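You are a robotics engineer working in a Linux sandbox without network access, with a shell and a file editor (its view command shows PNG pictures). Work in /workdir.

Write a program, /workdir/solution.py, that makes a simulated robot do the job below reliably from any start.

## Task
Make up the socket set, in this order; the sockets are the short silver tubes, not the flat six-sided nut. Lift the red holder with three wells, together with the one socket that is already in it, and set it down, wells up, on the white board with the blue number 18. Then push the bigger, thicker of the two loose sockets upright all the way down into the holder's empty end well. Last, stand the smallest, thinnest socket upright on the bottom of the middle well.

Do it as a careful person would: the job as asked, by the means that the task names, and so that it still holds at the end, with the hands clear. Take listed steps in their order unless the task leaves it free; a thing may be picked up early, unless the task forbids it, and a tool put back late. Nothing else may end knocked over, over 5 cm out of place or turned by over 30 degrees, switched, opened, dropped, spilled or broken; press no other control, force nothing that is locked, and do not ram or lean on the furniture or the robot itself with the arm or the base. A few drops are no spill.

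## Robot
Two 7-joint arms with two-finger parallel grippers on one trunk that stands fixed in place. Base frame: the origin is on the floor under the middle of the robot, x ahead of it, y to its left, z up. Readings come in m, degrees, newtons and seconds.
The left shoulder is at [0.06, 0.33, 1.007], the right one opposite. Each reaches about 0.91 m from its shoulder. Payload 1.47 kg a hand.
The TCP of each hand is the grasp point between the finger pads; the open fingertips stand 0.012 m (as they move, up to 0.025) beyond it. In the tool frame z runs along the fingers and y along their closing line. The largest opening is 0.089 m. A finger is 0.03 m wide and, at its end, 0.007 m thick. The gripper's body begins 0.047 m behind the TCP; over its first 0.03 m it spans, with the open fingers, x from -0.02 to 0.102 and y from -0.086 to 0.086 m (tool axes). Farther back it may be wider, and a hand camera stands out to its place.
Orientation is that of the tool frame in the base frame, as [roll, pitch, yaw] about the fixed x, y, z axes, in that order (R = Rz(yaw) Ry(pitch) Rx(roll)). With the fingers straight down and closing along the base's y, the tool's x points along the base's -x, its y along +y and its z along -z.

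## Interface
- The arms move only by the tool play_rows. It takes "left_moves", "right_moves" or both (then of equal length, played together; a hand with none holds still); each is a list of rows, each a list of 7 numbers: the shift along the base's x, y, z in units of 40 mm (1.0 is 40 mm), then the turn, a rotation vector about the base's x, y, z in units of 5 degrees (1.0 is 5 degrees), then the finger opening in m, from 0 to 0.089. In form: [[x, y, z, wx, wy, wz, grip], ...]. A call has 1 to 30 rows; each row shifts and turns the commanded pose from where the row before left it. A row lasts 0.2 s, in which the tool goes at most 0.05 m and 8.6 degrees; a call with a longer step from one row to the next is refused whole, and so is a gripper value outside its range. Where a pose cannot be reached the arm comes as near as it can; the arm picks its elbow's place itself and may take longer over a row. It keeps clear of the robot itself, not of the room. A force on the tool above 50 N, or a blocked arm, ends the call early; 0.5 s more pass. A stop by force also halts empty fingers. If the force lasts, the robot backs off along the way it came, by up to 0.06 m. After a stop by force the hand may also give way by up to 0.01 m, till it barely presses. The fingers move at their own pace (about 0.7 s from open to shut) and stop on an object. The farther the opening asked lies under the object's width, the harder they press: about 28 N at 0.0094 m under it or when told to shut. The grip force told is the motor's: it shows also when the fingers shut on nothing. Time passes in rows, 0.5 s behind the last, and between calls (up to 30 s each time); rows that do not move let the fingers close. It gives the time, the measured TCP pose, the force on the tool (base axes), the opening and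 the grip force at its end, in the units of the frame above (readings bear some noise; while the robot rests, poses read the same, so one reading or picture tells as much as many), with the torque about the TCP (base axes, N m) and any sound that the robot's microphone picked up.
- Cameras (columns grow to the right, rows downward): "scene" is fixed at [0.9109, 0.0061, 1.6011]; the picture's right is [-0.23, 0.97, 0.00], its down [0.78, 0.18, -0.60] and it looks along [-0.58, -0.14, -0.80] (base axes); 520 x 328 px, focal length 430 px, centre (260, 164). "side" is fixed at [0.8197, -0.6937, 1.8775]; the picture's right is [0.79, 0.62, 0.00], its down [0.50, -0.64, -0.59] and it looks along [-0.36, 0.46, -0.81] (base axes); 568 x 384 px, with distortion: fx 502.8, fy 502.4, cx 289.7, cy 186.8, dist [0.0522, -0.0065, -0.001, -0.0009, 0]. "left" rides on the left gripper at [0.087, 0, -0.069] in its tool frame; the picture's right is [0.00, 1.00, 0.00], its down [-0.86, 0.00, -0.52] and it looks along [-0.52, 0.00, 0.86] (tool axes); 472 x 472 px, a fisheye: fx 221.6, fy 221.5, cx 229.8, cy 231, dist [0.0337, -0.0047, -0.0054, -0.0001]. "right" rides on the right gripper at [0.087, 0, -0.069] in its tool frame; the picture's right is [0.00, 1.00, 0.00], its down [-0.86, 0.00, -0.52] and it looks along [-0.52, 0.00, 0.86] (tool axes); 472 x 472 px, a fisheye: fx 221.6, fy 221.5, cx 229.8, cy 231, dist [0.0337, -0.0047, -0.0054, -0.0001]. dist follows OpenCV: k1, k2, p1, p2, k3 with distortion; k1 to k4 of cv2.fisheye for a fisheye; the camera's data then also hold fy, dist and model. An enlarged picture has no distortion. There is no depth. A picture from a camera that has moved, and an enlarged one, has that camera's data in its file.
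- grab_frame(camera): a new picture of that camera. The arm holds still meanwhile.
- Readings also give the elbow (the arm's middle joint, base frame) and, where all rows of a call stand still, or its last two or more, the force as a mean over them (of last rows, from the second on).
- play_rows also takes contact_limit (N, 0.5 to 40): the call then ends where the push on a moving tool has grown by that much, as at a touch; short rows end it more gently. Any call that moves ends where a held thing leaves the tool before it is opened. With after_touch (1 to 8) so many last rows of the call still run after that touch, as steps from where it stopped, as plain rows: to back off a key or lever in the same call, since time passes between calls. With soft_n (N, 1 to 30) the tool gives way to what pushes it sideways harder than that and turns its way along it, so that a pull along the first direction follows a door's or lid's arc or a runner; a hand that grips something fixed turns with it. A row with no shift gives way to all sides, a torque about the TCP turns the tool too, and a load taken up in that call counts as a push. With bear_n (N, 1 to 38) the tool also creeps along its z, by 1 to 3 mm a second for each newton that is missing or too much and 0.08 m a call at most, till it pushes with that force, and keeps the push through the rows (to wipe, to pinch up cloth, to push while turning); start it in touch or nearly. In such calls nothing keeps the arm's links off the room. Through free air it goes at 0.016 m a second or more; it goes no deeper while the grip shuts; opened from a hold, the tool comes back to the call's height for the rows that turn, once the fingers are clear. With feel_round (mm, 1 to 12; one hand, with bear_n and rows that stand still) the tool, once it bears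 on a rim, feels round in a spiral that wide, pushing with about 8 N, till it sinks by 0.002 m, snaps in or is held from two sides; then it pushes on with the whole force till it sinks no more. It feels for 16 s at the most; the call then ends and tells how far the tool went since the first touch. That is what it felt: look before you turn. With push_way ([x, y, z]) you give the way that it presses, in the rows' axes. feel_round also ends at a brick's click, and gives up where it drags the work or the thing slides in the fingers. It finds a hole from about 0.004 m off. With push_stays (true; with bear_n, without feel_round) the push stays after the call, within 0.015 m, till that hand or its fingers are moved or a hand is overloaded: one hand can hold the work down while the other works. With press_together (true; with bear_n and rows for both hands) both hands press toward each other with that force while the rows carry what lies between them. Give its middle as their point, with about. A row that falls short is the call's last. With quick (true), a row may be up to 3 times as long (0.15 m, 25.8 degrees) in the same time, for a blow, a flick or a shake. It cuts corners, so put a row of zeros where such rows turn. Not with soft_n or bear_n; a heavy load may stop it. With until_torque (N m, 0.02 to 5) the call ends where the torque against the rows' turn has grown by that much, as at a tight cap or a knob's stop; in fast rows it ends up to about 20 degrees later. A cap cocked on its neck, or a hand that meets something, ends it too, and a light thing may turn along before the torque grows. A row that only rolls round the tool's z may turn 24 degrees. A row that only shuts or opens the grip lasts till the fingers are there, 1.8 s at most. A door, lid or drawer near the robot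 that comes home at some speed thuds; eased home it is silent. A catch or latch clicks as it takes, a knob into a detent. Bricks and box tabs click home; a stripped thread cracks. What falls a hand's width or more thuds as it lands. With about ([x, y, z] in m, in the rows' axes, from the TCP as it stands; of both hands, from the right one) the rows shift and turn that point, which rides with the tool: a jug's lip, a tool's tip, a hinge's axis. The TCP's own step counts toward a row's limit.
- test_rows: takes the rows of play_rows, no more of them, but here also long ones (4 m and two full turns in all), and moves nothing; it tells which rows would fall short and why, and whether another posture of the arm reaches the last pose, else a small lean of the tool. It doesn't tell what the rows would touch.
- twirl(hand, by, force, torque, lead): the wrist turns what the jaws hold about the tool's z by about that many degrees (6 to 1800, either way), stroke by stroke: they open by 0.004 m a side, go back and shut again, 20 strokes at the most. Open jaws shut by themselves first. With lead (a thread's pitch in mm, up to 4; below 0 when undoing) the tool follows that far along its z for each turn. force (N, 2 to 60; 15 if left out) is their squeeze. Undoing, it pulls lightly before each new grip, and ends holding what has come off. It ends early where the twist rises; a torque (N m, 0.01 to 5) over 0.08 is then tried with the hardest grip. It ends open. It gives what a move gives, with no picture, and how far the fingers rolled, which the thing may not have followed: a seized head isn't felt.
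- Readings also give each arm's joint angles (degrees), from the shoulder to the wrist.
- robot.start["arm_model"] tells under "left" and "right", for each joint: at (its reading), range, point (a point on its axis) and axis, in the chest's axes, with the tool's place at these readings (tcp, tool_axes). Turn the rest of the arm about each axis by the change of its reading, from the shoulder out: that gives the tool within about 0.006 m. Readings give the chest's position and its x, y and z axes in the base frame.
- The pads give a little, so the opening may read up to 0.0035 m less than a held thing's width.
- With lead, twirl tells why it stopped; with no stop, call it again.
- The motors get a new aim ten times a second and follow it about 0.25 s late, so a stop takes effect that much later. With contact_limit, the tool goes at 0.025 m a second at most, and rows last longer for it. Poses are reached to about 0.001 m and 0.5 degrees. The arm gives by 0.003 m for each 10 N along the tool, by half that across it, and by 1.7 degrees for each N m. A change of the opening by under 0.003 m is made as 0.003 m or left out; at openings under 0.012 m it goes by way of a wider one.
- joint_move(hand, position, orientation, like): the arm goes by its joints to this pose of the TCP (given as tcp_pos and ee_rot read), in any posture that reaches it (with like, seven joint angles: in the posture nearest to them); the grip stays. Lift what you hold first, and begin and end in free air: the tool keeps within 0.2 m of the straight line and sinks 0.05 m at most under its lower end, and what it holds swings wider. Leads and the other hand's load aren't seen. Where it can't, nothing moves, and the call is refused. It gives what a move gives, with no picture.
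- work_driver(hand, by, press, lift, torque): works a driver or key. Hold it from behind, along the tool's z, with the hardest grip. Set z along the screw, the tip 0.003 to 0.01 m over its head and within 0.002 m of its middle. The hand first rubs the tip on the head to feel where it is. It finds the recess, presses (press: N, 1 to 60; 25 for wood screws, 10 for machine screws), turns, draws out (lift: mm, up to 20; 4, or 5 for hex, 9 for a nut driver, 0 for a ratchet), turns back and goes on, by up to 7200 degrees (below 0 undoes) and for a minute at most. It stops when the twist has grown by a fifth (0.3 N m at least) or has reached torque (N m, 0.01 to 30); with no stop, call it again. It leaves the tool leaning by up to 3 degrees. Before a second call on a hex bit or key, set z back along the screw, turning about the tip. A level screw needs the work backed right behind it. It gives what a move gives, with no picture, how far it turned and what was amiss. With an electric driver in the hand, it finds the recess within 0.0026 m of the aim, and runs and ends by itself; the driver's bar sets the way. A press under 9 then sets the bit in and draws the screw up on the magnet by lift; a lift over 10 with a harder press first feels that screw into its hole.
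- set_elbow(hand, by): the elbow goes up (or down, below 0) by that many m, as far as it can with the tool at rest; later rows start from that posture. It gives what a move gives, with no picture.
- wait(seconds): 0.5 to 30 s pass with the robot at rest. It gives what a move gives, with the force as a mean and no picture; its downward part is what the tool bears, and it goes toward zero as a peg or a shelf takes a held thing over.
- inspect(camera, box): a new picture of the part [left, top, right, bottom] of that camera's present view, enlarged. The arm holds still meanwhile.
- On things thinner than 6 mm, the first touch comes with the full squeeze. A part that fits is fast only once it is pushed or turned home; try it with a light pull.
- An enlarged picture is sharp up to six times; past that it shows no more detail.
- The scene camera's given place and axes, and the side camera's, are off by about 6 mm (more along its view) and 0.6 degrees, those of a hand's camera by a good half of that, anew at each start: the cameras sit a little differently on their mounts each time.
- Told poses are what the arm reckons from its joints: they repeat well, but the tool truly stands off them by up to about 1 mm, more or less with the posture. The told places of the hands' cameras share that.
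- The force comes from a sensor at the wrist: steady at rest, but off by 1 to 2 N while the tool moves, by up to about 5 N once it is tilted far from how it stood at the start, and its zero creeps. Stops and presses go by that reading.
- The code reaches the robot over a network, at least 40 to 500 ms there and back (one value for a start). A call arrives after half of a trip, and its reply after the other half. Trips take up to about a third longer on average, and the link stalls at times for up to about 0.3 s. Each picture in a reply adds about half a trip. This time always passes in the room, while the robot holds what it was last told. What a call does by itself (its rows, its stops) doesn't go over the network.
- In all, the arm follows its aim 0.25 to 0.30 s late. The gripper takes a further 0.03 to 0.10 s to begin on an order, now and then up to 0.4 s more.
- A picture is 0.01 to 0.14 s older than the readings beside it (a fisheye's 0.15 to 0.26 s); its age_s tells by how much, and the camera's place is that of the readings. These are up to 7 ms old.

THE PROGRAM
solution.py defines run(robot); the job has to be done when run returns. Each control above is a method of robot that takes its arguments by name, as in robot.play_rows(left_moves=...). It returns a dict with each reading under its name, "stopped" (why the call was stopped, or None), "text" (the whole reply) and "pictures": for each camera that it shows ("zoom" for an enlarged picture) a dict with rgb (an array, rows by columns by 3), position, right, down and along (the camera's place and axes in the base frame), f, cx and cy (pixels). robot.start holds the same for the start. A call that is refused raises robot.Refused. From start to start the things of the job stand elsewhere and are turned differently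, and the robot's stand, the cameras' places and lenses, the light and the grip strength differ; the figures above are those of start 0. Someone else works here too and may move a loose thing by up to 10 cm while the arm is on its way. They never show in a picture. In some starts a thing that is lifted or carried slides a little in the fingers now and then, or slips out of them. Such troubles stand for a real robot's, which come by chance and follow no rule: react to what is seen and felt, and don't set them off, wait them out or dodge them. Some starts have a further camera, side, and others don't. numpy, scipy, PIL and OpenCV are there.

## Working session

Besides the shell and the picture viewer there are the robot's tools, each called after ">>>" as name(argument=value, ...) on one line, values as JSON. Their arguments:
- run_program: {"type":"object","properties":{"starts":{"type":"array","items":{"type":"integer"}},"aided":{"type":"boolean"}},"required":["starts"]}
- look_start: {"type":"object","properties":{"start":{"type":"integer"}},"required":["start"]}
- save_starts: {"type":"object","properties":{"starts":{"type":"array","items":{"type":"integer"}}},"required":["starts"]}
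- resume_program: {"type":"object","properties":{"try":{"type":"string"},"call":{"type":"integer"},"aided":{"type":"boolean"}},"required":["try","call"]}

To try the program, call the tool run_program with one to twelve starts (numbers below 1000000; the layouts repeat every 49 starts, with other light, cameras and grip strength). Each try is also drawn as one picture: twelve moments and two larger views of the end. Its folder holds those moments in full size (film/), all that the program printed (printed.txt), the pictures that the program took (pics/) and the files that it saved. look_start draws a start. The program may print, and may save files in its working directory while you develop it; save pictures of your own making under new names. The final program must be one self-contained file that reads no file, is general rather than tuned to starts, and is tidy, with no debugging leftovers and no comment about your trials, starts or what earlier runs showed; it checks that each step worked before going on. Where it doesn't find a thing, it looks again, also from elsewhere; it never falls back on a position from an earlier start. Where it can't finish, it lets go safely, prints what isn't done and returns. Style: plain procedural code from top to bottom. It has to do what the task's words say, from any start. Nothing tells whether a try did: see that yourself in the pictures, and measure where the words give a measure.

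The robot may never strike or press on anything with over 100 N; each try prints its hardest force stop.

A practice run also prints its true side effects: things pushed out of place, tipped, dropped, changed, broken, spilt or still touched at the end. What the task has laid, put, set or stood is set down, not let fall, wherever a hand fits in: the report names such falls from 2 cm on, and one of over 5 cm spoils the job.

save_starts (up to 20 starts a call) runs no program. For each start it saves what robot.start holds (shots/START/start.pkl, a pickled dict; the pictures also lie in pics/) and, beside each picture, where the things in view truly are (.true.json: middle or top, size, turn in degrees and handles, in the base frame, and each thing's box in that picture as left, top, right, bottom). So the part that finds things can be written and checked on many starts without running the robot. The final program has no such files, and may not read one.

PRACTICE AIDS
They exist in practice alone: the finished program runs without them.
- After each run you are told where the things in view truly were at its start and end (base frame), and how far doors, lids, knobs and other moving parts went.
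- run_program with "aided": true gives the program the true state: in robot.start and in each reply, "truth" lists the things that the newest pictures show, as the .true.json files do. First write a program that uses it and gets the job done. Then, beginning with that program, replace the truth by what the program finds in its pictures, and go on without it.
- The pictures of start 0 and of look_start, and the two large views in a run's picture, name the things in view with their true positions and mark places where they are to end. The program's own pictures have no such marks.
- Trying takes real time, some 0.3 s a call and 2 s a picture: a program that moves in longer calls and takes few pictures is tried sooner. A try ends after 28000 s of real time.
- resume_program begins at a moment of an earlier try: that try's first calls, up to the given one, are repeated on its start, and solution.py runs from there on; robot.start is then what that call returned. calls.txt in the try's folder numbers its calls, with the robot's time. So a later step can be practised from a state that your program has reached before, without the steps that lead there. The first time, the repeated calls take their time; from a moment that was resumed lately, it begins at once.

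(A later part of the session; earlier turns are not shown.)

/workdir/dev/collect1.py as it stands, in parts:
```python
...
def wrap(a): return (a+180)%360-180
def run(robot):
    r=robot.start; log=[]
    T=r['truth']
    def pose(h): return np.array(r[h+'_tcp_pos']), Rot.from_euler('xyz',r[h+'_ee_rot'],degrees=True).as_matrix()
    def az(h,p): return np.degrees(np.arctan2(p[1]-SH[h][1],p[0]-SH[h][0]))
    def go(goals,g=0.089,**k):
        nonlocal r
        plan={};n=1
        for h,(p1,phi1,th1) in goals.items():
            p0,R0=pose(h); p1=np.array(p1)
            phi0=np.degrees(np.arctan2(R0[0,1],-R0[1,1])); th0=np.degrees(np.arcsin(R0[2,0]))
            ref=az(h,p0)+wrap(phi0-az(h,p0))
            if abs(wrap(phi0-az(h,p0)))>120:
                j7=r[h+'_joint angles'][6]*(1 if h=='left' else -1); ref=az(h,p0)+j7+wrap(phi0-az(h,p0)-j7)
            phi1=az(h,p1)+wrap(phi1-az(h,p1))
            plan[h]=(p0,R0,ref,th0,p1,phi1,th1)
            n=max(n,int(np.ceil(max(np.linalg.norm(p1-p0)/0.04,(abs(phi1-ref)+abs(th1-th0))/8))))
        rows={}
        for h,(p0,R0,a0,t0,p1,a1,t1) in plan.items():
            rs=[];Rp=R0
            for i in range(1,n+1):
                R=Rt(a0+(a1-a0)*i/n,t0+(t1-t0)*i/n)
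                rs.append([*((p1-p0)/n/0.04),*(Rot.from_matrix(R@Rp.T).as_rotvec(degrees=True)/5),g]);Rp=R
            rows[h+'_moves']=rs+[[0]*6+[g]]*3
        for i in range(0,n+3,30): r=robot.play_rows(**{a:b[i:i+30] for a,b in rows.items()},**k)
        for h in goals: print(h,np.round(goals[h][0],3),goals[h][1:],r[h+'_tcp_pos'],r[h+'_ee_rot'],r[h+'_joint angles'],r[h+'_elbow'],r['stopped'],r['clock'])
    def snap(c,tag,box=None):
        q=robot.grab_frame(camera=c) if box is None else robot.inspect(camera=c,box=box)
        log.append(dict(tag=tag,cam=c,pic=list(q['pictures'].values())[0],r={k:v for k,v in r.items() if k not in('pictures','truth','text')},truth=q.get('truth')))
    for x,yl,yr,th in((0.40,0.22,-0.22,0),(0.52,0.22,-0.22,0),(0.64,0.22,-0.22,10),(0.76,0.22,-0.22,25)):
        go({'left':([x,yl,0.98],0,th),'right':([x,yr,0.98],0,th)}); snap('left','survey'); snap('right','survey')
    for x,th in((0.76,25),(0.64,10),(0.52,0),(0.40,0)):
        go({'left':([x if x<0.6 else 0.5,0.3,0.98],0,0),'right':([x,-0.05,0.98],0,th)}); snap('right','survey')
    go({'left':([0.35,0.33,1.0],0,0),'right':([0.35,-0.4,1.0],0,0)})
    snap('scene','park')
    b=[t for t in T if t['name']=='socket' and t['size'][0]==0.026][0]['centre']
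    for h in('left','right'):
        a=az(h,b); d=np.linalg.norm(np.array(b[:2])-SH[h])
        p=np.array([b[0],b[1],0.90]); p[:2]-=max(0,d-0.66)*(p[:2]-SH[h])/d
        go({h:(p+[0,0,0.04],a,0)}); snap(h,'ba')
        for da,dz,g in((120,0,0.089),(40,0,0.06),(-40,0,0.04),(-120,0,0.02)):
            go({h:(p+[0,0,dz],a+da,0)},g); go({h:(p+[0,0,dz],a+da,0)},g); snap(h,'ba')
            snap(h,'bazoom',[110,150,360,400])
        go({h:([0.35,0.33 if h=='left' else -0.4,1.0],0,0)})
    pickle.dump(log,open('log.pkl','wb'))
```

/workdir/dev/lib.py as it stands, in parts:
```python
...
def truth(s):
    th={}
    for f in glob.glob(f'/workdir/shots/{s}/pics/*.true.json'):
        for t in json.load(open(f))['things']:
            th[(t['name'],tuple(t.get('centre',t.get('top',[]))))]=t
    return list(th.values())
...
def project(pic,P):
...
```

>>> run_program(starts=[1,4,10,23], aided=true)

```text
start 1: the program ran to its end; ended at 86 s after 60 calls; force stops 0; side effects: none; picture: runs/004_start1/film.png
truly, at the start (base frame, m): socket holder middle [0.462, 0.183, 0.788], turned 130.0 degrees; number board middle [0.45, -0.136, 0.786], turned 1.0 degrees; socket middle [0.435, 0.031, 0.797], turned -145.0 degrees; near socket well top [0.493, 0.209, 0.783], turned 130.0 degrees; socket middle [0.645, 0.126, 0.797], turned -80.0 degrees; middle socket well top [0.462, 0.183, 0.783], turned 130.0 degrees; socket middle [0.431, 0.157, 0.8], turned 130.0 degrees; nut middle [0.66, -0.08, 0.786], turned -90.0 degrees
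truly, at the end (base frame, m): socket holder middle [0.462, 0.183, 0.788], turned 130.0 degrees; number board middle [0.45, -0.136, 0.786], turned 1.0 degrees; socket middle [0.435, 0.031, 0.797], turned -145.0 degrees; near socket well top [0.493, 0.209, 0.783], turned 130.0 degrees; socket middle [0.645, 0.126, 0.797], turned -80.0 degrees; middle socket well top [0.462, 0.183, 0.783], turned 130.0 degrees; socket middle [0.431, 0.157, 0.8], turned 130.0 degrees; bolt middle [0.687, -0.303, 0.787], turned 160.0 degrees; dry ball bearing middle [0.7, -0.47, 0.787], turned -90.0 degrees; bolt middle [0.687, -0.258, 0.787], turned 160.0 degrees
truly, parts that move: battery tester test button slides from 0 (shut) to 5 (open) mm: -0 at the start, -0 to -0 on the way, -0 at the end; battery tester contact arm turns from 0 (shut) to 100 (open) degrees: 100 at the start, 100 to 100 on the way, 100 at the end; crane pump lever turns from 0 (shut) to 40 (open) degrees: -0 at the start, -0 to -0 on the way, -0 at the end
-78.56652312076835), 0) [0.435, 0.0307, 0.9002] [-179.8, 0.2, -78.4] [48.3, 6.4, -9.8, 120.9, 1.0, 52.9, -40.5] [0.123, 0.2731, 1.2919] None 45.0
left [0.435 0.031 0.9  ] (np.float64(-158.56652312076835), 0) [0.4346, 0.0304, 0.9002] [179.9, -0.1, -158.7] [42.4, 6.3, -3.8, 120.8, 0.5, 53.0, -120.4] [0.125, 0.2761, 1.292] None 48.8
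left [0.435 0.031 0.9  ] (np.float64(-158.56652312076835), 0) [0.4351, 0.0314, 0.9002] [179.9, -0.1, -158.6] [42.3, 6.3, -3.9, 120.9, 0.5, 53.0, -120.5] [0.125, 0.2761, 1.292] None 50.3
left [0.35 0.33 1.  ] (0, 0) [0.3493, 0.3294, 0.9999] [179.9, -0.1, -0.2] [11.8, -38.2, -9.4, 144.3, -5.9, 73.5, 5.9] [-0.0761, 0.3669, 1.2691] None 56.1
right [0.435 0.031 0.94 ] (np.float64(43.91026604771045), 0) [0.4349, 0.0311, 0.9396] [180.0, 0.2, 43.7] [38.9, 11.2, 5.4, 107.8, -1.2, 61.3, 1.1] [0.1411, -0.258, 1.284] None 59.8
right [0.435 0.031 0.9  ] (np.float64(163.91026604771045), 0) [0.4347, 0.0316, 0.8992] [179.8, -0.3, 163.9] [30.5, 14.0, 14.3, 111.5, -3.7, 54.9, -117.3] [0.1571, -0.2579, 1.2788] None 64.4
right [0.435 0.031 0.9  ] (np.float64(163.91026604771045), 0) [0.4346, 0.0304, 0.9006] [179.9, 0.2, 163.9] [30.6, 13.7, 14.2, 111.7, -4.2, 54.9, -117.0] [0.1562, -0.258, 1.2799] None 65.9
right [0.435 0.031 0.9  ] (np.float64(83.91026604771045), 0) [0.4351, 0.0323, 0.8994] [-179.9, -0.1, 83.9] [37.3, 13.7, 7.1, 111.4, -1.9, 55.0, -38.6] [0.1519, -0.2519, 1.2791] None 69.7
right [0.435 0.031 0.9  ] (np.float64(83.91026604771045), 0) [0.4352, 0.0309, 0.8998] [-180.0, -0.1, 83.9] [37.2, 13.6, 7.1, 111.5, -1.9, 54.9, -38.7] [0.1511, -0.2531, 1.28] None 71.2
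right [0.435 0.031 0.9  ] (np.float64(3.9102660477104507), 0) [0.4352, 0.0309, 0.9004] [-179.9, -0.1, 4.0] [43.8, 13.4, 0.0, 111.6, 0.0, 54.8, 39.8] [0.1461, -0.248, 1.28] None 75.0
right [0.435 0.031 0.9  ] (np.float64(3.9102660477104507), 0) [0.4353, 0.0308, 0.8993] [179.7, 0.2, 4.0] [43.8, 13.8, 0.1, 111.1, -0.1, 55.4, 39.9] [0.1471, -0.246, 1.2789] None 76.5
right [0.435 0.031 0.9  ] (np.float64(-76.08973395228955), 0) [0.4346, 0.031, 0.9004] [-179.7, -0.1, -76.1] [54.4, 13.5, -11.1, 111.8, 2.9, 54.8, 118.0] [0.1369, -0.24, 1.28] None 80.2
right [0.435 0.031 0.9  ] (np.float64(-76.08973395228955), 0) [0.4351, 0.0306, 0.9005] [-179.7, -0.1, -76.1] [54.3, 13.5, -11.1, 111.7, 2.9, 54.8, 118.0] [0.1369, -0.24, 1.28] None 81.7
right [ 0.35 -0.4   1.  ] (0, 0) [0.3498, -0.4004, 0.9999] [179.5, 0.2, 0.2] [37.2, -47.4, -37.8, 141.4, -27.7, 80.8, 14.2] [-0.0699, -0.4689, 1.2359] None 85.7

start 4: the program ran to its end; ended at 108 s after 60 calls; force stops 0; side effects: none; picture: runs/004_start4/film.png
truly, at the start (base frame, m): socket holder middle [0.608, 0.156, 0.788], turned 52.0 degrees; number board middle [0.52, -0.324, 0.786], turned 92.0 degrees; socket middle [0.505, -0.016, 0.797], turned 163.0 degrees; near socket well top [0.64, 0.131, 0.783], turned 52.0 degrees; socket middle [0.778, 0.098, 0.797], turned 17.0 degrees; middle socket well top [0.608, 0.156, 0.783], turned 52.0 degrees; socket middle [0.576, 0.18, 0.8], turned 52.0 degrees; nut middle [0.61, -0.13, 0.786], turned -90.0 degrees; torch battery middle [0.69, -0.21, 0.81], turned -90.0 degrees; new spark plug middle [0.71, -0.075, 0.829], turned -90.0 degrees; bolt middle [0.637, -0.308, 0.787], turned 160.0 degrees; torch battery middle [0.69, -0.27, 0.81], turned -90.0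 degrees; bolt middle [0.637, -0.353, 0.787], turned 160.0 degrees; old spark plug middle [0.71, 0.015, 0.829], turned -90.0 degrees; cylinder head middle [0.71, -0.03, 0.799], turned -90.0 degrees
truly, at the end (base frame, m): socket holder middle [0.608, 0.156, 0.788], turned 52.0 degrees; number board middle [0.52, -0.324, 0.786], turned 92.0 degrees; socket middle [0.505, -0.016, 0.797], turned 163.0 degrees; near socket well top [0.64, 0.131, 0.783], turned 52.0 degrees; socket middle [0.778, 0.098, 0.797], turned 17.0 degrees; middle socket well top [0.608, 0.156, 0.783], turned 52.0 degrees; socket middle [0.576, 0.18, 0.8], turned 52.0 degrees; bolt middle [0.637, -0.353, 0.787], turned 160.0 degrees; bolt middle [0.637, -0.308, 0.787], turned 160.0 degrees; dry ball bearing middle [0.65, -0.52, 0.787], turned -90.0 degrees; torch battery middle [0.69, -0.27, 0.81], turned -90.0 degrees; nut middle [0.61, -0.13, 0.786], turned -90.0 degrees; torch battery middle [0.69, -0.21, 0.81], turned -90.0 degrees; crane pump lever middle [0.59, 0.413, 0.635], turned to -0.0 degrees (shut 0.0, open 40.0)
truly, parts that move: battery tester test button slides from 0 (shut) to 5 (open) mm: -0 at the start, -0 to -0 on the way, -0 at the end; battery tester contact arm turns from 0 (shut) to 100 (open) degrees: 100 at the start, 100 to 100 on the way, 100 at the end; crane pump lever turns from 0 (shut) to 40 (open) degrees: -0 at the start, -0 to -0 on the way, -0 at the end
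15.8, 23.2, 25.3, 100.3, -11.0, 58.9, -32.8] [0.2072, 0.265, 1.2581] None 58.6
left [ 0.505 -0.016  0.9  ] (np.float64(-157.86606879516998), 0) [0.5056, -0.0161, 0.9001] [-179.9, 0.4, -157.9] [5.6, 25.8, 37.9, 100.1, -18.4, 60.0, -107.9] [0.2211, 0.282, 1.2529] None 63.6
left [ 0.505 -0.016  0.9  ] (np.float64(-157.86606879516998), 0) [0.5045, -0.016, 0.9002] [-179.9, -0.1, -157.9] [5.5, 26.0, 38.0, 99.9, -17.9, 60.3, -108.2] [0.2219, 0.2821, 1.252] None 65.4
left [0.35 0.33 1.  ] (0, 0) [0.3502, 0.3304, 0.9999] [-180.0, -0.4, -0.1] [-24.7, -40.3, 19.4, 144.2, 13.0, 74.5, -13.2] [-0.071, 0.2511, 1.2621] None 72.2
right [ 0.505 -0.016  0.94 ] (np.float64(35.20748165099192), 0) [0.5048, -0.0155, 0.9398] [-179.9, 0.2, 35.3] [70.3, 19.8, -40.2, 101.2, 14.2, 64.3, -9.7] [0.1381, -0.212, 1.269] None 75.9
right [ 0.505 -0.016  0.9  ] (np.float64(155.20748165099192), 0) [0.5046, -0.016, 0.9004] [180.0, 0.1, 154.9] [53.6, 18.8, -20.5, 105.4, 7.6, 57.1, -124.9] [0.1582, -0.2271, 1.2689] None 81.3
right [ 0.505 -0.016  0.9  ] (np.float64(155.20748165099192), 0) [0.5047, -0.016, 0.9004] [180.0, 0.1, 155.4] [53.6, 18.8, -20.4, 105.4, 7.6, 57.1, -125.3] [0.1582, -0.2271, 1.2689] None 83.1
right [ 0.505 -0.016  0.9  ] (np.float64(75.20748165099192), 0) [0.5054, -0.0164, 0.8998] [179.8, -0.3, 75.2] [65.6, 20.9, -34.3, 105.5, 13.9, 57.4, -49.6] [0.147, -0.2099, 1.265] None 88.1
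right [ 0.505 -0.016  0.9  ] (np.float64(75.20748165099192), 0) [0.5052, -0.0155, 0.8998] [-179.7, 0.0, 75.2] [65.4, 21.3, -34.1, 104.8, 14.1, 58.2, -49.6] [0.148, -0.209, 1.2639] None 89.8
right [ 0.505 -0.016  0.9  ] (np.float64(-4.792518349008077), 0) [0.5048, -0.0167, 0.9003] [179.9, -0.1, -4.7] [75.7, 24.3, -46.3, 105.0, 20.1, 59.3, 26.2] [0.1351, -0.191, 1.259] None 94.7
right [ 0.505 -0.016  0.9  ] (np.float64(-4.792518349008077), 0) [0.505, -0.0153, 0.9003] [179.8, 0.1, -4.9] [75.5, 24.6, -46.1, 104.4, 20.3, 59.8, 26.4] [0.1361, -0.189, 1.2581] None 96.4
right [ 0.505 -0.016  0.9  ] (np.float64(-84.79251834900808), 0) [0.5052, -0.0169, 0.9004] [-179.9, 0.0, -84.8] [86.6, 31.6, -61.1, 104.1, 31.0, 63.0, 99.2] [0.1161, -0.1579, 1.243] None 101.2
right [ 0.505 -0.016  0.9  ] (np.float64(-84.79251834900808), 0) [0.5049, -0.0161, 0.8994] [-179.9, 0.0, -84.8] [86.6, 31.7, -60.9, 104.1, 31.1, 62.9, 99.2] [0.1159, -0.1569, 1.243] None 103.0
right [ 0.35 -0.4   1.  ] (0, 0) [0.3497, -0.4, 0.9995] [-179.9, 0.0, -0.3] [64.0, -69.0, -48.7, 138.6, -45.0, 98.0, 34.2] [-0.0188, -0.5819, 1.1439] None 108.1

start 10: the program ran to its end; ended at 95 s after 60 calls; force stops 0; side effects: none; picture: runs/004_start10/film.png
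truly, at the start (base frame, m): socket holder middle [0.537, 0.175, 0.788], turned 98.0 degrees; number board middle [0.497, -0.096, 0.786], turned -6.0 degrees; socket middle [0.674, -0.03, 0.797], turned -45.0 degrees; near socket well top [0.577, 0.181, 0.783], turned 98.0 degrees; socket middle [0.9, -0.172, 0.797], turned 72.0 degrees; middle socket well top [0.537, 0.175, 0.783], turned 98.0 degrees; socket middle [0.497, 0.169, 0.8], turned 98.0 degrees; nut middle [0.71, -0.18, 0.786], turned -90.0 degrees
truly, at the end (base frame, m): socket holder middle [0.537, 0.175, 0.788], turned 98.0 degrees; number board middle [0.497, -0.096, 0.786], turned -6.0 degrees; socket middle [0.674, -0.03, 0.797], turned -45.0 degrees; near socket well top [0.577, 0.181, 0.783], turned 98.0 degrees; socket middle [0.9, -0.172, 0.797], turned 72.0 degrees; middle socket well top [0.537, 0.175, 0.783], turned 98.0 degrees; socket middle [0.497, 0.169, 0.8], turned 98.0 degrees; bolt middle [0.737, -0.403, 0.787], turned 160.0 degrees; bolt middle [0.737, -0.358, 0.787], turned 160.0 degrees
truly, parts that move: crane pump lever turns from 0 (shut) to 40 (open) degrees: -0 at the start, -0 to -0 on the way, -0 at the end; battery tester test button slides from 0 (shut) to 5 (open) mm: -0 at the start, -0 to -0 on the way, -0 at the end; battery tester contact arm turns from 0 (shut) to 100 (open) degrees: 100 at the start, 100 to 100 on the way, 100 at the end
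79.9, 0.0, -70.5] [28.6, 42.1, 2.8, 67.6, -2.1, 70.3, -39.0] [0.2649, 0.2148, 1.189] None 50.4
left [ 0.629 -0.004  0.9  ] (np.float64(-150.3839154270149), 0) [0.6288, -0.0037, 0.9001] [179.8, 0.3, -150.0] [19.7, 43.1, 17.3, 67.5, -12.8, 71.1, -113.2] [0.2777, 0.235, 1.1868] None 54.6
left [ 0.629 -0.004  0.9  ] (np.float64(-150.3839154270149), 0) [0.6297, -0.0042, 0.9001] [-179.9, -0.1, -150.5] [19.5, 43.5, 17.6, 67.0, -12.5, 71.3, -114.0] [0.279, 0.236, 1.1849] None 56.2
left [0.35 0.33 1.  ] (0, 0) [0.35, 0.3302, 1.0003] [179.9, -0.3, -0.1] [-2.7, -37.7, 2.0, 144.4, 1.5, 73.0, -1.6] [-0.078, 0.3221, 1.2711] None 62.1
right [ 0.653 -0.04   0.94 ] (np.float64(26.04010453550529), 0) [0.654, -0.0408, 0.9407] [179.6, 0.0, 26.0] [47.0, 46.8, -38.1, 61.1, 26.8, 80.1, -12.1] [0.2491, -0.1751, 1.1779] None 65.8
right [ 0.653 -0.04   0.9  ] (np.float64(146.0401045355053), 0) [0.6519, -0.0407, 0.9005] [-179.8, 0.1, 145.7] [37.4, 43.2, -18.2, 67.6, 12.8, 71.2, -126.0] [0.2581, -0.1988, 1.187] None 70.8
right [ 0.653 -0.04   0.9  ] (np.float64(146.0401045355053), 0) [0.6534, -0.0404, 0.9005] [-179.8, -0.4, 146.2] [36.8, 43.8, -17.8, 66.4, 13.1, 72.0, -126.6] [0.2609, -0.2002, 1.1841] None 72.4
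right [ 0.653 -0.04   0.9  ] (np.float64(66.0401045355053), 0) [0.6531, -0.0403, 0.8998] [179.8, 0.2, 66.1] [44.8, 46.0, -31.1, 66.8, 22.6, 73.0, -51.0] [0.251, -0.1791, 1.178] None 76.7
right [ 0.653 -0.04   0.9  ] (np.float64(66.0401045355053), 0) [0.6531, -0.0404, 0.8998] [179.8, 0.2, 66.1] [44.8, 46.0, -31.1, 66.8, 22.6, 73.0, -51.0] [0.251, -0.1791, 1.178] None 78.2
right [ 0.653 -0.04   0.9  ] (np.float64(-13.95989546449471), 0) [0.6534, -0.0402, 0.9001] [-179.6, -0.1, -13.8] [51.0, 49.3, -43.1, 66.7, 32.7, 75.2, 24.3] [0.243, -0.16, 1.1692] None 82.6
right [ 0.653 -0.04   0.9  ] (np.float64(-13.95989546449471), 0) [0.6527, -0.0407, 0.9001] [179.9, 0.1, -14.3] [50.9, 49.6, -43.2, 66.2, 32.5, 75.9, 25.0] [0.2442, -0.1601, 1.168] None 84.2
right [ 0.653 -0.04   0.9  ] (np.float64(-93.9598954644947), 0) [0.6525, -0.0402, 0.9001] [179.9, -0.1, -93.9] [56.3, 55.0, -56.1, 65.1, 43.6, 80.2, 100.4] [0.2391, -0.1401, 1.151] None 88.3
right [ 0.653 -0.04   0.9  ] (np.float64(-93.9598954644947), 0) [0.6534, -0.0407, 0.9001] [179.9, -0.1, -93.9] [56.1, 55.1, -56.1, 64.8, 43.6, 80.3, 100.3] [0.24, -0.1409, 1.15] None 89.8
right [ 0.35 -0.4   1.  ] (0, 0) [0.3498, -0.3996, 0.9998] [-180.0, 0.0, -0.3] [135.8, 39.6, -155.7, 142.6, 15.8, 75.0, -28.9] [-0.0318, -0.2101, 1.2628] None 94.5

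start 23: the program ran to its end; ended at 87 s after 60 calls; force stops 0; side effects: none; picture: runs/004_start23/film.png
truly, at the start (base frame, m): socket holder middle [0.534, 0.155, 0.788], turned 17.0 degrees; number board middle [0.435, -0.289, 0.786], turned 104.0 degrees; socket middle [0.603, 0.035, 0.797], turned 104.0 degrees; near socket well top [0.546, 0.117, 0.783], turned 17.0 degrees; socket middle [0.696, -0.207, 0.797], turned 144.0 degrees; middle socket well top [0.534, 0.155, 0.783], turned 17.0 degrees; socket middle [0.523, 0.193, 0.8], turned 17.0 degrees; nut middle [0.66, -0.13, 0.786], turned -90.0 degrees; bolt middle [0.687, -0.308, 0.787], turned 160.0 degrees; bolt middle [0.687, -0.353, 0.787], turned 160.0 degrees; torch battery middle [0.74, -0.21, 0.81], turned -90.0 degrees; torch battery middle [0.74, -0.27, 0.81], turned -90.0 degrees; new spark plug middle [0.76, -0.075, 0.829], turned -90.0 degrees; old spark plug middle [0.76, 0.015, 0.829], turned -90.0 degrees
truly, at the end (base frame, m): socket holder middle [0.534, 0.155, 0.788], turned 17.0 degrees; number board middle [0.435, -0.289, 0.786], turned 104.0 degrees; socket middle [0.603, 0.035, 0.797], turned 104.0 degrees; near socket well top [0.546, 0.117, 0.783], turned 17.0 degrees; socket middle [0.696, -0.207, 0.797], turned 144.0 degrees; middle socket well top [0.534, 0.155, 0.783], turned 17.0 degrees; socket middle [0.523, 0.193, 0.8], turned 17.0 degrees; bolt middle [0.687, -0.353, 0.787], turned 160.0 degrees; bolt middle [0.687, -0.308, 0.787], turned 160.0 degrees
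truly, parts that move: battery tester test button slides from 0 (shut) to 5 (open) mm: -0 at the start, -0 to -0 on the way, -0 at the end; battery tester contact arm turns from 0 (shut) to 100 (open) degrees: 100 at the start, 100 to 100 on the way, 100 at the end; crane pump lever turns from 0 (shut) to 40 (open) degrees: -0 at the start, -0 to -0 on the way, -0 at the end
19376), 0) [0.6032, 0.0345, 0.8996] [179.8, -0.2, -68.6] [13.0, 33.8, 20.7, 83.5, -12.2, 64.9, -32.9] [0.2539, 0.2658, 1.2231] None 45.8
left [0.603 0.035 0.9  ] (np.float64(-148.51426382019378), 0) [0.6032, 0.0347, 0.9001] [-179.7, -0.1, -148.5] [3.3, 36.6, 34.3, 83.4, -21.3, 66.3, -107.7] [0.2671, 0.289, 1.2158] None 49.7
left [0.603 0.035 0.9  ] (np.float64(-148.51426382019378), 0) [0.6031, 0.0346, 0.9] [179.9, 0.1, -148.5] [3.7, 36.8, 34.1, 83.0, -21.6, 66.9, -107.4] [0.2678, 0.287, 1.2161] None 51.2
left [0.35 0.33 1.  ] (0, 0) [0.3503, 0.3293, 1.0004] [-180.0, 0.2, 0.1] [-22.9, -39.4, 18.2, 143.6, 11.8, 74.8, -11.8] [-0.069, 0.2579, 1.265] None 56.7
right [0.603 0.035 0.94 ] (np.float64(33.90865994383561), 0) [0.6027, 0.0357, 0.9393] [179.9, -0.2, 33.7] [58.8, 46.7, -43.7, 64.3, 30.7, 79.7, -14.1] [0.2149, -0.144, 1.18] None 60.5
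right [0.603 0.035 0.9  ] (np.float64(153.9086599438356), 0) [0.6035, 0.0359, 0.8998] [-179.9, 0.0, 154.0] [49.5, 43.3, -24.7, 69.1, 17.6, 71.3, -128.8] [0.2299, -0.1649, 1.1869] None 65.2
right [0.603 0.035 0.9  ] (np.float64(153.9086599438356), 0) [0.6034, 0.0348, 0.8997] [-179.9, 0.0, 153.9] [49.5, 43.2, -24.8, 69.3, 17.6, 71.2, -128.9] [0.2299, -0.1651, 1.1879] None 66.7
right [0.603 0.035 0.9  ] (np.float64(73.9086599438356), 0) [0.6027, 0.0347, 0.8997] [180.0, 0.1, 74.0] [56.7, 46.2, -37.2, 69.1, 27.1, 73.2, -53.4] [0.218, -0.1471, 1.1803] None 70.4
right [0.603 0.035 0.9  ] (np.float64(73.9086599438356), 0) [0.6036, 0.0352, 0.901] [180.0, 0.0, 74.0] [56.5, 46.3, -37.2, 68.7, 27.1, 73.5, -53.4] [0.2189, -0.147, 1.1789] None 72.0
right [0.603 0.035 0.9  ] (np.float64(-6.091340056164391), 0) [0.6021, 0.0349, 0.899] [180.0, 0.0, -6.3] [63.4, 51.1, -50.7, 68.6, 38.2, 76.7, 22.0] [0.208, -0.1259, 1.1649] None 76.0
right [0.603 0.035 0.9  ] (np.float64(-6.091340056164391), 0) [0.6033, 0.0349, 0.8999] [180.0, 0.0, -6.3] [63.1, 51.2, -50.6, 68.1, 38.2, 77.0, 22.1] [0.209, -0.1262, 1.1649] None 77.5
right [0.603 0.035 0.9  ] (np.float64(-86.0913400561644), 0) [0.6031, 0.0351, 0.9001] [-180.0, 0.0, -85.9] [67.5, 56.8, -62.1, 67.2, 48.4, 81.5, 97.9] [0.2019, -0.1092, 1.1469] None 81.2
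right [0.603 0.035 0.9  ] (np.float64(-86.0913400561644), 0) [0.6031, 0.0352, 0.8999] [-180.0, 0.0, -85.9] [67.5, 56.8, -62.1, 67.2, 48.4, 81.5, 97.8] [0.2019, -0.1092, 1.1469] None 82.6
right [ 0.35 -0.4   1.  ] (0, 0) [0.3494, -0.4008, 0.9999] [-179.9, -0.1, -0.3] [135.3, 39.8, -155.6, 142.6, 16.0, 75.0, -29.4] [-0.0319, -0.209, 1.2628] None 86.9
```

```bash
cd /workdir; ls runs/004_start1
cd dev; python3 - <<'E'
from lib import *
L=pickle.load(open('../runs/004_start10/log.pkl','rb'))
ims=[cv2.resize(l['pic']['rgb'][:,:,::-1],(400,400),interpolation=cv2.INTER_AREA) for l in L if l['tag']=='survey']
ims+=[cv2.resize(l['pic']['rgb'][:,:,::-1],(400,400),interpolation=cv2.INTER_AREA) for l in L if l['tag']=='bazoom'][:4]
cv2.imwrite('m1.png',np.vstack([np.hstack(ims[i:i+4]) for i in range(0,16,4)]))
E
```

```text
calls.txt
film
film.png
log.pkl
pics
printed.txt
solution.py
```

View /workdir/dev/m1.png

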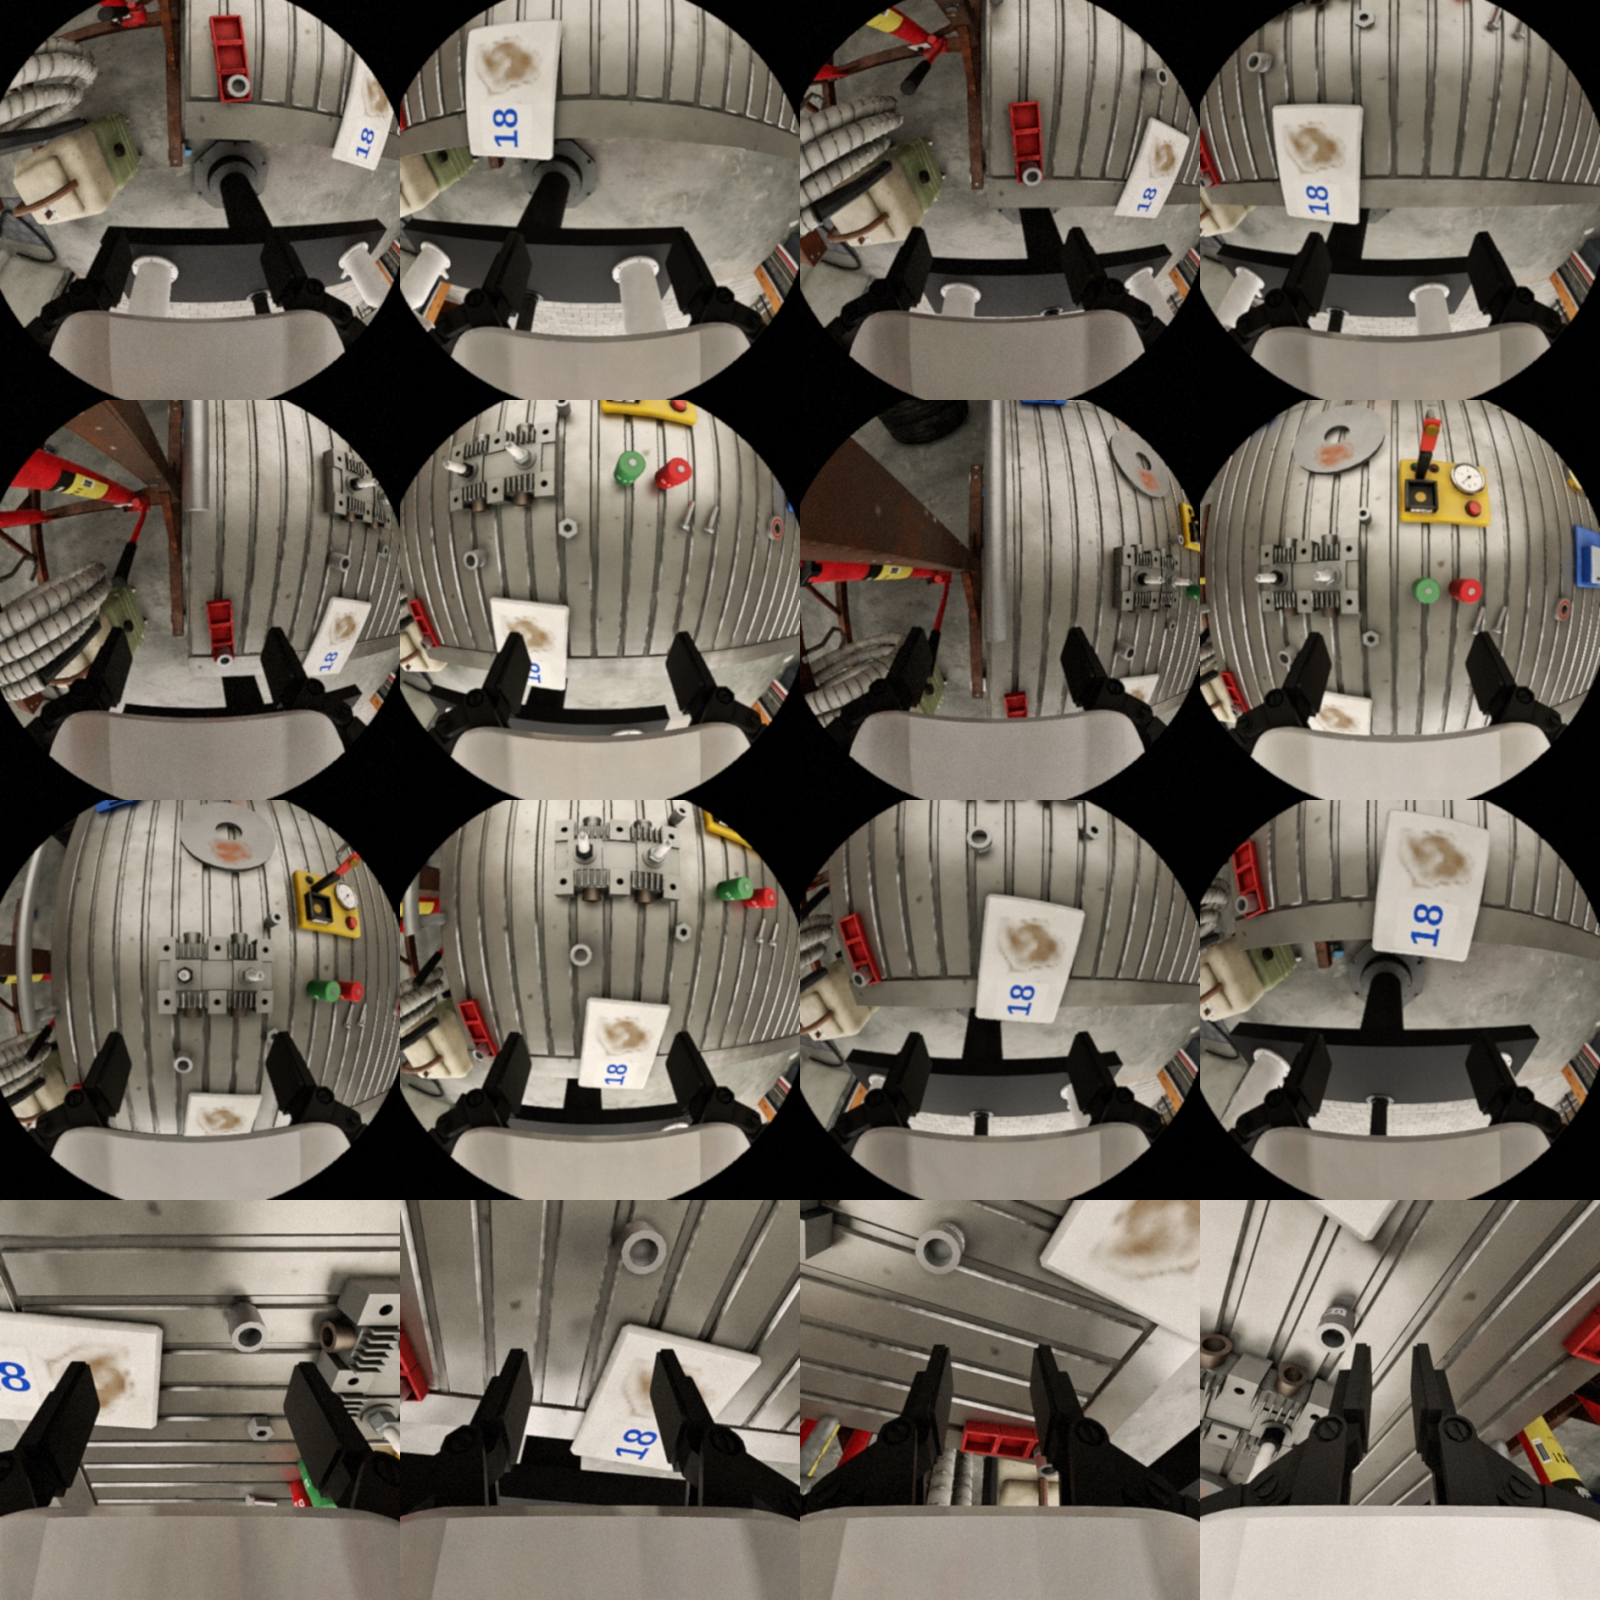

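```bash
cd /workdir/dev; cat > ba.py <<'E'
from lib import *
from scipy.spatial.transform import Rotation as Rot
from scipy.optimize import least_squares
from scipy.ndimage import map_coordinates, gaussian_filter1d
import sys
def samp(g,uv): return map_coordinates(g,[uv[...,1],uv[...,0]],order=1,mode='nearest')
def gray(pic): return cv2.GaussianBlur(pic['rgb'].astype(np.float32).mean(2),(0,0),0.7)
A=np.linspace(0,2*np.pi,48,endpoint=False); D=np.stack([np.cos(A),np.sin(A),0*A],1)
def ring(pic,c,ri,ro):
    g=gray(pic); c=np.array(c,float)
    o=np.arange(-0.008,0.0081,0.0005); G=np.stack(np.meshgrid(o,o,[0]),-1).reshape(-1,1,3)+c
    f=lambda r:samp(g,project(pic,G+D*r))
    a,b,e=f(ri-0.001),f((ri+ro)/2),f(ro+0.001)
    sc=np.sqrt(np.maximum(b-a,0)).mean(1)+0.5*np.sqrt(abs(b-e)).mean(1)-np.sqrt(b.std(1))
    c=G[sc.argmax(),0]; out=[]
    for r0,sg in((ri,1),(ro,0)):
        cc=c.copy();r=r0
        for it in range(3):
            t=np.linspace(-0.0015,0.0015,31)
            pr=samp(g,project(pic,cc+D[:,None]*(r+t)[None,:,None]))
            d=gaussian_filter1d(pr,2,axis=1,order=1); d=d if sg else abs(d)
            k=d[:,2:-2].argmax(1)+2; w=np.sqrt(np.clip(d[np.arange(48),k],0,3))
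            q=least_squares(lambda p:w*(D[:,:2]@p[:2]+p[2]-t[k]*1000),[0,0,0],loss='cauchy',f_scale=0.3)
            cc[:2]+=q.x[:2]/1000; r+=q.x[2]/1000
        out.append((cc,r))
    return out
if __name__=='__main__':
  for s in (1,4,10,23):
    L=pickle.load(open(f'../runs/004_start{s}/log.pkl','rb'))
    b=[t for t in truth(s) if t['name']=='socket' and t['size'][0]==0.026][0]['centre']
    for h in('left','right'):
        obs=[]
        for l in L:
            if l['cam']==h and l['tag'] in('ba','bazoom'):
                (c,ri),(c2,ro)=ring(l['pic'],[b[0],b[1],0.814],0.0085,0.0128)
                R=Rot.from_euler('xyz',l['r'][h+'_ee_rot'],degrees=True).as_matrix(); p=np.array(l['r'][h+'_tcp_pos'])
                pic=l['pic']; obs.append((pic,R,p,project(pic,c),ri,ro,c))
                if s==1: print(l['tag'],((c-b)[:2]*1000).round(1),((c2-c)[:2]*1000).round(2),round(ri*1000,2),round(ro*1000,2),(R.T@(pic['position']-p)*1000).round(1),(R.T@pic['along']).round(4))
        for mode in('told','tcp'):
            def cam(pic,R,p,x):
                M=np.stack([pic['right'],pic['down'],pic['along']],1); q=pic['position']
                if mode=='tcp':
                    M=R@np.array([[0,1,0],[-.856,0,-.517],[-.517,0,.856]]).T; q=p+R@[0.087,0,-0.069]
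                M=M@Rot.from_rotvec(x[3:6],degrees=True).as_matrix()
                return dict(pic,position=q+R@x[:3]/1000,right=M[:,0],down=M[:,1],along=M[:,2])
            def res(x):
                return np.concatenate([(project(cam(pic,R,p,x),[b[0]+x[6]/1000,b[1]+x[7]/1000,0.814])-uv)/pic['f']*170/0.3 for pic,R,p,uv,*_ in obs]+[x[:3]/2.5,x[3:6]/0.25])
            q=least_squares(res,np.zeros(8)); print(s,h,mode,q.x.round(2),'rms mm',(q.fun[:-6].std()*0.3).round(2), 'ri',np.mean([o[4] for o in obs]).round(5),np.mean([o[5] for o in obs]).round(5))
E
python3 ba.py
```

```text
ba [-1. -2.] [ 0.25 -0.01] 8.99 13.97 [ 85.5   0.9 -68.8] [-5.180e-01  1.000e-04  8.553e-01]
ba [0.2 4. ] [ 0.   -0.02] 8.88 13.89 [ 86.7  -1.5 -68.7] [-5.160e-01 -6.000e-04  8.567e-01]
bazoom [0.5 3.6] [0.01 0.03] 9.01 13.87 [ 86.7  -1.5 -68.7] [-5.160e-01 -6.000e-04  8.566e-01]
ba [ 1.3 -0.4] [0.02 0.  ] 8.97 13.92 [ 85.1  -0.4 -68.8] [-0.5166 -0.      0.8562]
bazoom [ 1.  -0.8] [-0.01  0.  ] 9.06 13.91 [ 85.   -0.4 -68.8] [-5.166e-01 -1.000e-04  8.562e-01]
ba [-3.3 -2.5] [-0.05  0.03] 9.01 13.83 [ 86.1   1.9 -68.8] [-5.178e-01  3.000e-04  8.555e-01]
bazoom [-3.7 -2.3] [ 0.02 -0.02] 9.05 13.93 [ 86.1   1.9 -68.8] [-5.178e-01  3.000e-04  8.555e-01]
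ba [-5.8  1.5] [0.12 0.03] 8.81 14.08 [ 88.1   0.8 -68.5] [-5.177e-01  5.000e-04  8.555e-01]
bazoom [-5.6  1.9] [0.04 0.06] 8.99 13.91 [ 88.1   0.8 -68.5] [-5.177e-01  5.000e-04  8.555e-01]
1 left told [-2.06 -1.93 -1.63 -0.04 -0.01  0.03 -2.1   1.11] rms mm 0.17 ri 0.00898 0.01393
1 left tcp [-2.11 -1.83 -1.79 -0.05 -0.    0.03 -0.41  0.73] rms mm 0.18 ri 0.00898 0.01393
ba [-3.7 -1.3] [ 0.11 -0.04] 8.9 13.83 [ 86.   -0.3 -69.2] [-0.5161 -0.001   0.8565]
ba [ 0.6 -1.1] [-0.08 -0.04] 8.8 13.96 [ 87.2  -0.2 -69. ] [-5.169e-01 -2.000e-04  8.560e-01]
bazoom [ 0.9 -0.9] [-0.02  0.01] 8.97 13.84 [ 87.2  -0.2 -69. ] [-5.169e-01 -2.000e-04  8.560e-01]
ba [-2.3 -1.8] [0.13 0.06] 8.93 13.92 [ 86.6  -0.7 -68.9] [-5.168e-01 -7.000e-04  8.562e-01]
bazoom [-1.9 -2.1] [0.02 0.04] 9.01 13.86 [ 86.6  -0.7 -68.9] [-5.168e-01 -7.000e-04  8.562e-01]
ba [-3.6  0.6] [0.05 0.03] 8.99 13.84 [ 85.9   0.1 -69.2] [-0.5175 -0.0011  0.8556]
bazoom [-4.   0.3] [0.03 0.05] 9.07 13.86 [ 85.9   0.1 -69.3] [-0.5175 -0.0011  0.8557]
ba [-1.2  2.2] [ 0.   -0.01] 8.93 13.83 [ 86.7   0.7 -69.1] [-5.178e-01 -1.000e-04  8.555e-01]
bazoom [-1.6  2.4] [ 0.02 -0.  ] 9.04 13.89 [ 86.8   0.7 -69.2] [-5.178e-01 -1.000e-04  8.555e-01]
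1 right told [ 1.91  0.41 -0.13  0.11  0.03  0.01 -1.4   0.09] rms mm 0.16 ri 0.00896 0.01387
1 right tcp [ 1.7   0.28 -0.54  0.12  0.05  0.03 -0.63  0.07] rms mm 0.16 ri 0.00896 0.01387
4 left told [ 1.44 -2.9   0.64  0.06  0.    0.06  1.38 -0.02] rms mm 0.17 ri 0.00882 0.014
4 left tcp [ 1.06 -2.91  0.71  0.05  0.01  0.07  0.26  0.07] rms mm 0.21 ri 0.00882 0.014
4 right told [ 0.03  3.04 -0.97  0.05  0.21  0.08  0.58 -0.35] rms mm 0.22 ri 0.00874 0.01354
4 right tcp [-0.51  3.23 -0.59  0.    0.18  0.05  0.27 -0.3 ] rms mm 0.17 ri 0.00874 0.01354
10 left told [-0.39 -1.23 -0.01 -0.01  0.06  0.06  0.82 -1.16] rms mm 0.17 ri 0.0087 0.01395
10 left tcp [-0.97 -1.24 -0.37  0.06  0.08  0.07 -0.11  0.17] rms mm 0.18 ri 0.0087 0.01395
10 right told [-0.01 -2.33  1.15 -0.08  0.07  0.07  1.06 -0.68] rms mm 0.21 ri 0.00907 0.01416
10 right tcp [-0.26 -2.36  1.23 -0.13  0.05  0.07  0.54  0.02] rms mm 0.2 ri 0.00907 0.01416
23 left told [ 0.41 -2.35  0.71  0.01  0.05  0.07  0.85 -0.84] rms mm 0.19 ri 0.0088 0.01394
23 left tcp [-0.12 -2.14  1.64 -0.07  0.03  0.05  0.25  0.46] rms mm 0.19 ri 0.0088 0.01394
23 right told [-3.77  1.32  0.89 -0.3   0.14  0.07 -0.12 -0.22] rms mm 0.31 ri 0.00952 0.01478
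23 right tcp [-4.16  1.28  0.79 -0.29  0.12  0.06 -0.29  0.1 ] rms mm 0.28 ri 0.00952 0.01478
```

```bash
cd /workdir
python3 - <<'E'
s=open('dev/collect1.py').read()
head=s[:s.index("    for x,yl,yr,th in")]
head=head.replace("        for h in goals: print(h,","        for h in goals: P(h,").replace("def run(robot):","OUT=open('out.txt','w')\ndef P(*a): print(*a,file=OUT,flush=True)\ndef run(robot):")
open('dev/head.py','w').write(head)
survey='''
    snap('scene','start')
    for i in range(9):
        x=0.32+0.058*i; dy=0.03*(-1)**i; th=max(0,(x-0.62)*130)
        go({'left':([x,0.15+dy,0.97],0,th),'right':([x,-0.18+dy,0.97],0,th)}); snap('left','survey'); snap('right','survey')
'''
open('dev/collect2.py','w').write(head+survey+'''
    pickle.dump(log,open('log.pkl','wb'))
''')
open('dev/collect3.py','w').write(head+'''
    go({'left':([0.45,0.30,1.10],0,0),'right':([0.45,-0.45,1.05],0,0)})
    go({'left':([0.50,0.33,1.20],10,70)}); snap('left','room')
    go({'left':([0.40,0.55,1.20],45,70)}); snap('left','room'); snap('side','room')
    go({'left':([0.36,0.58,1.15],45,0)}); snap('left','room'); snap('side','room'); snap('scene','room')
    go({'right':([0.55,-0.05,0.93],150,0)})
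    go({'right':([0.55,-0.05,0.93],-80,0)})
    r=robot.set_elbow(hand='right',by=0.15); P(r['text'])
    go({'right':([0.55,-0.05,0.93],30,0)})
    go({'right':([0.85,-0.05,0.93],30,0)}); P(r['text'][:400])
    r=robot.play_rows(right_moves=[[-1,0,0,0,0,0,0.089]]*2+[[0]*6+[0.089]]*3); P('back 80',r['right_tcp_pos'],r['stopped'])
    go({'right':([0.50,-0.10,0.85],20,0)},0.0)
    for g in (0.0,0.03,0.06,0.089):
        go({'right':([0.50,-0.10,0.82],20,0)},g)
        r=robot.play_rows(right_moves=[[0,0,-0.04,0,0,0,g]]*22,contact_limit=4); P('touch',g,r['right_tcp_pos'],r['right_contact_force'],r['stopped'],r['clock'],r['right_gripper_width'])
        r=robot.wait(seconds=0.5); P(r['right_tcp_pos'],r['right_contact_force'])
        r=robot.play_rows(right_moves=[[0,0,0.25,0,0,0,g]]*2+[[0]*6+[g]]*3); P('up 20',r['right_tcp_pos'],r['stopped'])
    go({'right':([0.50,-0.10,0.81],20,0)},0.0)
    r=robot.play_rows(right_moves=[[0]*6+[0.0]]*5,bear_n=20); P('bear',r['right_tcp_pos'],r['right_contact_force'],r['stopped'],r['clock'],r['text'][:300])
    r=robot.wait(seconds=0.5); P(r['right_tcp_pos'],r['right_contact_force'])
    r=robot.play_rows(right_moves=[[0,0,0.25,0,0,0,0]]*2+[[0]*6+[0]]*3); P('up 20',r['right_tcp_pos'],r['stopped'])
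    go({'right':([0.55,-0.10,0.90],90,0)},0.04)
    snap('scene','grip'); 
    p=log[-1]['pic']; d=np.array([0.55,-0.10,0.97])-p['position']; u=p['cx']+p['f']*(d@p['right'])/(d@p['along']); v=p['cy']+p['f']*(d@p['down'])/(d@p['along'])
    snap('scene','grip',[int(u-110),int(v-70),int(u+110),int(v+70)])
    pickle.dump(log,open('log.pkl','wb'))
''')
E
cp dev/collect3.py solution.py
```

```text
(no output)
```

>>> run_program(starts=[8], aided=true)

```text
start 8: the program ran to its end; ended at 82 s after 41 calls; force stops 0; side effects: none; picture: runs/005_start8/film.png
truly, at the start (base frame, m): socket holder middle [0.446, 0.26, 0.788], turned 88.0 degrees; number board middle [0.461, -0.291, 0.786], turned -39.0 degrees; socket middle [0.391, 0.117, 0.797], turned 76.0 degrees; near socket well top [0.486, 0.258, 0.783], turned 88.0 degrees; socket middle [0.595, 0.158, 0.797], turned -98.0 degrees; middle socket well top [0.446, 0.26, 0.783], turned 88.0 degrees; socket middle [0.406, 0.261, 0.8], turned 88.0 degrees; nut middle [0.61, -0.08, 0.786], turned -90.0 degrees; crane pump lever middle [0.59, 0.463, 0.635], turned to -0.0 degrees (shut 0.0, open 40.0); new spark plug middle [0.71, -0.025, 0.829], turned -90.0 degrees; torch battery middle [0.69, -0.16, 0.81], turned -90.0 degrees; bolt middle [0.637, -0.258, 0.787], turned 160.0 degrees; old spark plug middle [0.71, 0.065, 0.829], turned -90.0 degrees; torch battery middle [0.69, -0.22, 0.81], turned -90.0 degrees
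truly, at the end (base frame, m): socket holder middle [0.446, 0.26, 0.788], turned 88.0 degrees; number board middle [0.461, -0.291, 0.786], turned -39.0 degrees; socket middle [0.391, 0.117, 0.797], turned 76.0 degrees; near socket well top [0.486, 0.258, 0.783], turned 88.0 degrees; socket middle [0.595, 0.158, 0.797], turned -98.0 degrees; middle socket well top [0.446, 0.26, 0.783], turned 88.0 degrees; nut middle [0.61, -0.08, 0.786], turned -90.0 degrees; torch battery middle [0.69, -0.16, 0.81], turned -90.0 degrees; new spark plug middle [0.71, -0.025, 0.829], turned -90.0 degrees; torch battery middle [0.69, -0.22, 0.81], turned -90.0 degrees; bolt middle [0.637, -0.258, 0.787], turned 160.0 degrees; cylinder head middle [0.71, 0.02, 0.799], turned -90.0 degrees; old spark plug middle [0.71, 0.065, 0.829], turned -90.0 degrees; bolt middle [0.637, -0.303, 0.787], turned 160.0 degrees; battery tester test button middle [0.817, -0.24, 0.811], slid to -0.0 (shut 0.0, open 0.005); battery tester contact arm middle [0.88, -0.156, 0.9], turned to 100.0 degrees (shut 0.0, open 100.0)
truly, parts that move: crane pump lever turns from 0 (shut) to 40 (open) degrees: -0 at the start, -0 to -0 on the way, -0 at the end; bearing packer lid turns from 0 (shut) to 100 (open) degrees: -0 at the start, -0 to -0 on the way, -0 at the end; bearing packer lever turns from 0 (shut) to 14 (open) degrees: -0 at the start, -0 to -0 on the way, -0 at the end; crane boom slides from 0 (shut) to 90 (open) mm: -0 at the start, -0 to -0 on the way, -0 at the end; battery tester contact arm turns from 0 (shut) to 100 (open) degrees: 100 at the start, 100 to 100 on the way, 100 at the end; battery tester test button slides from 0 (shut) to 5 (open) mm: -0 at the start, -0 to -0 on the way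, -0 at the end
```

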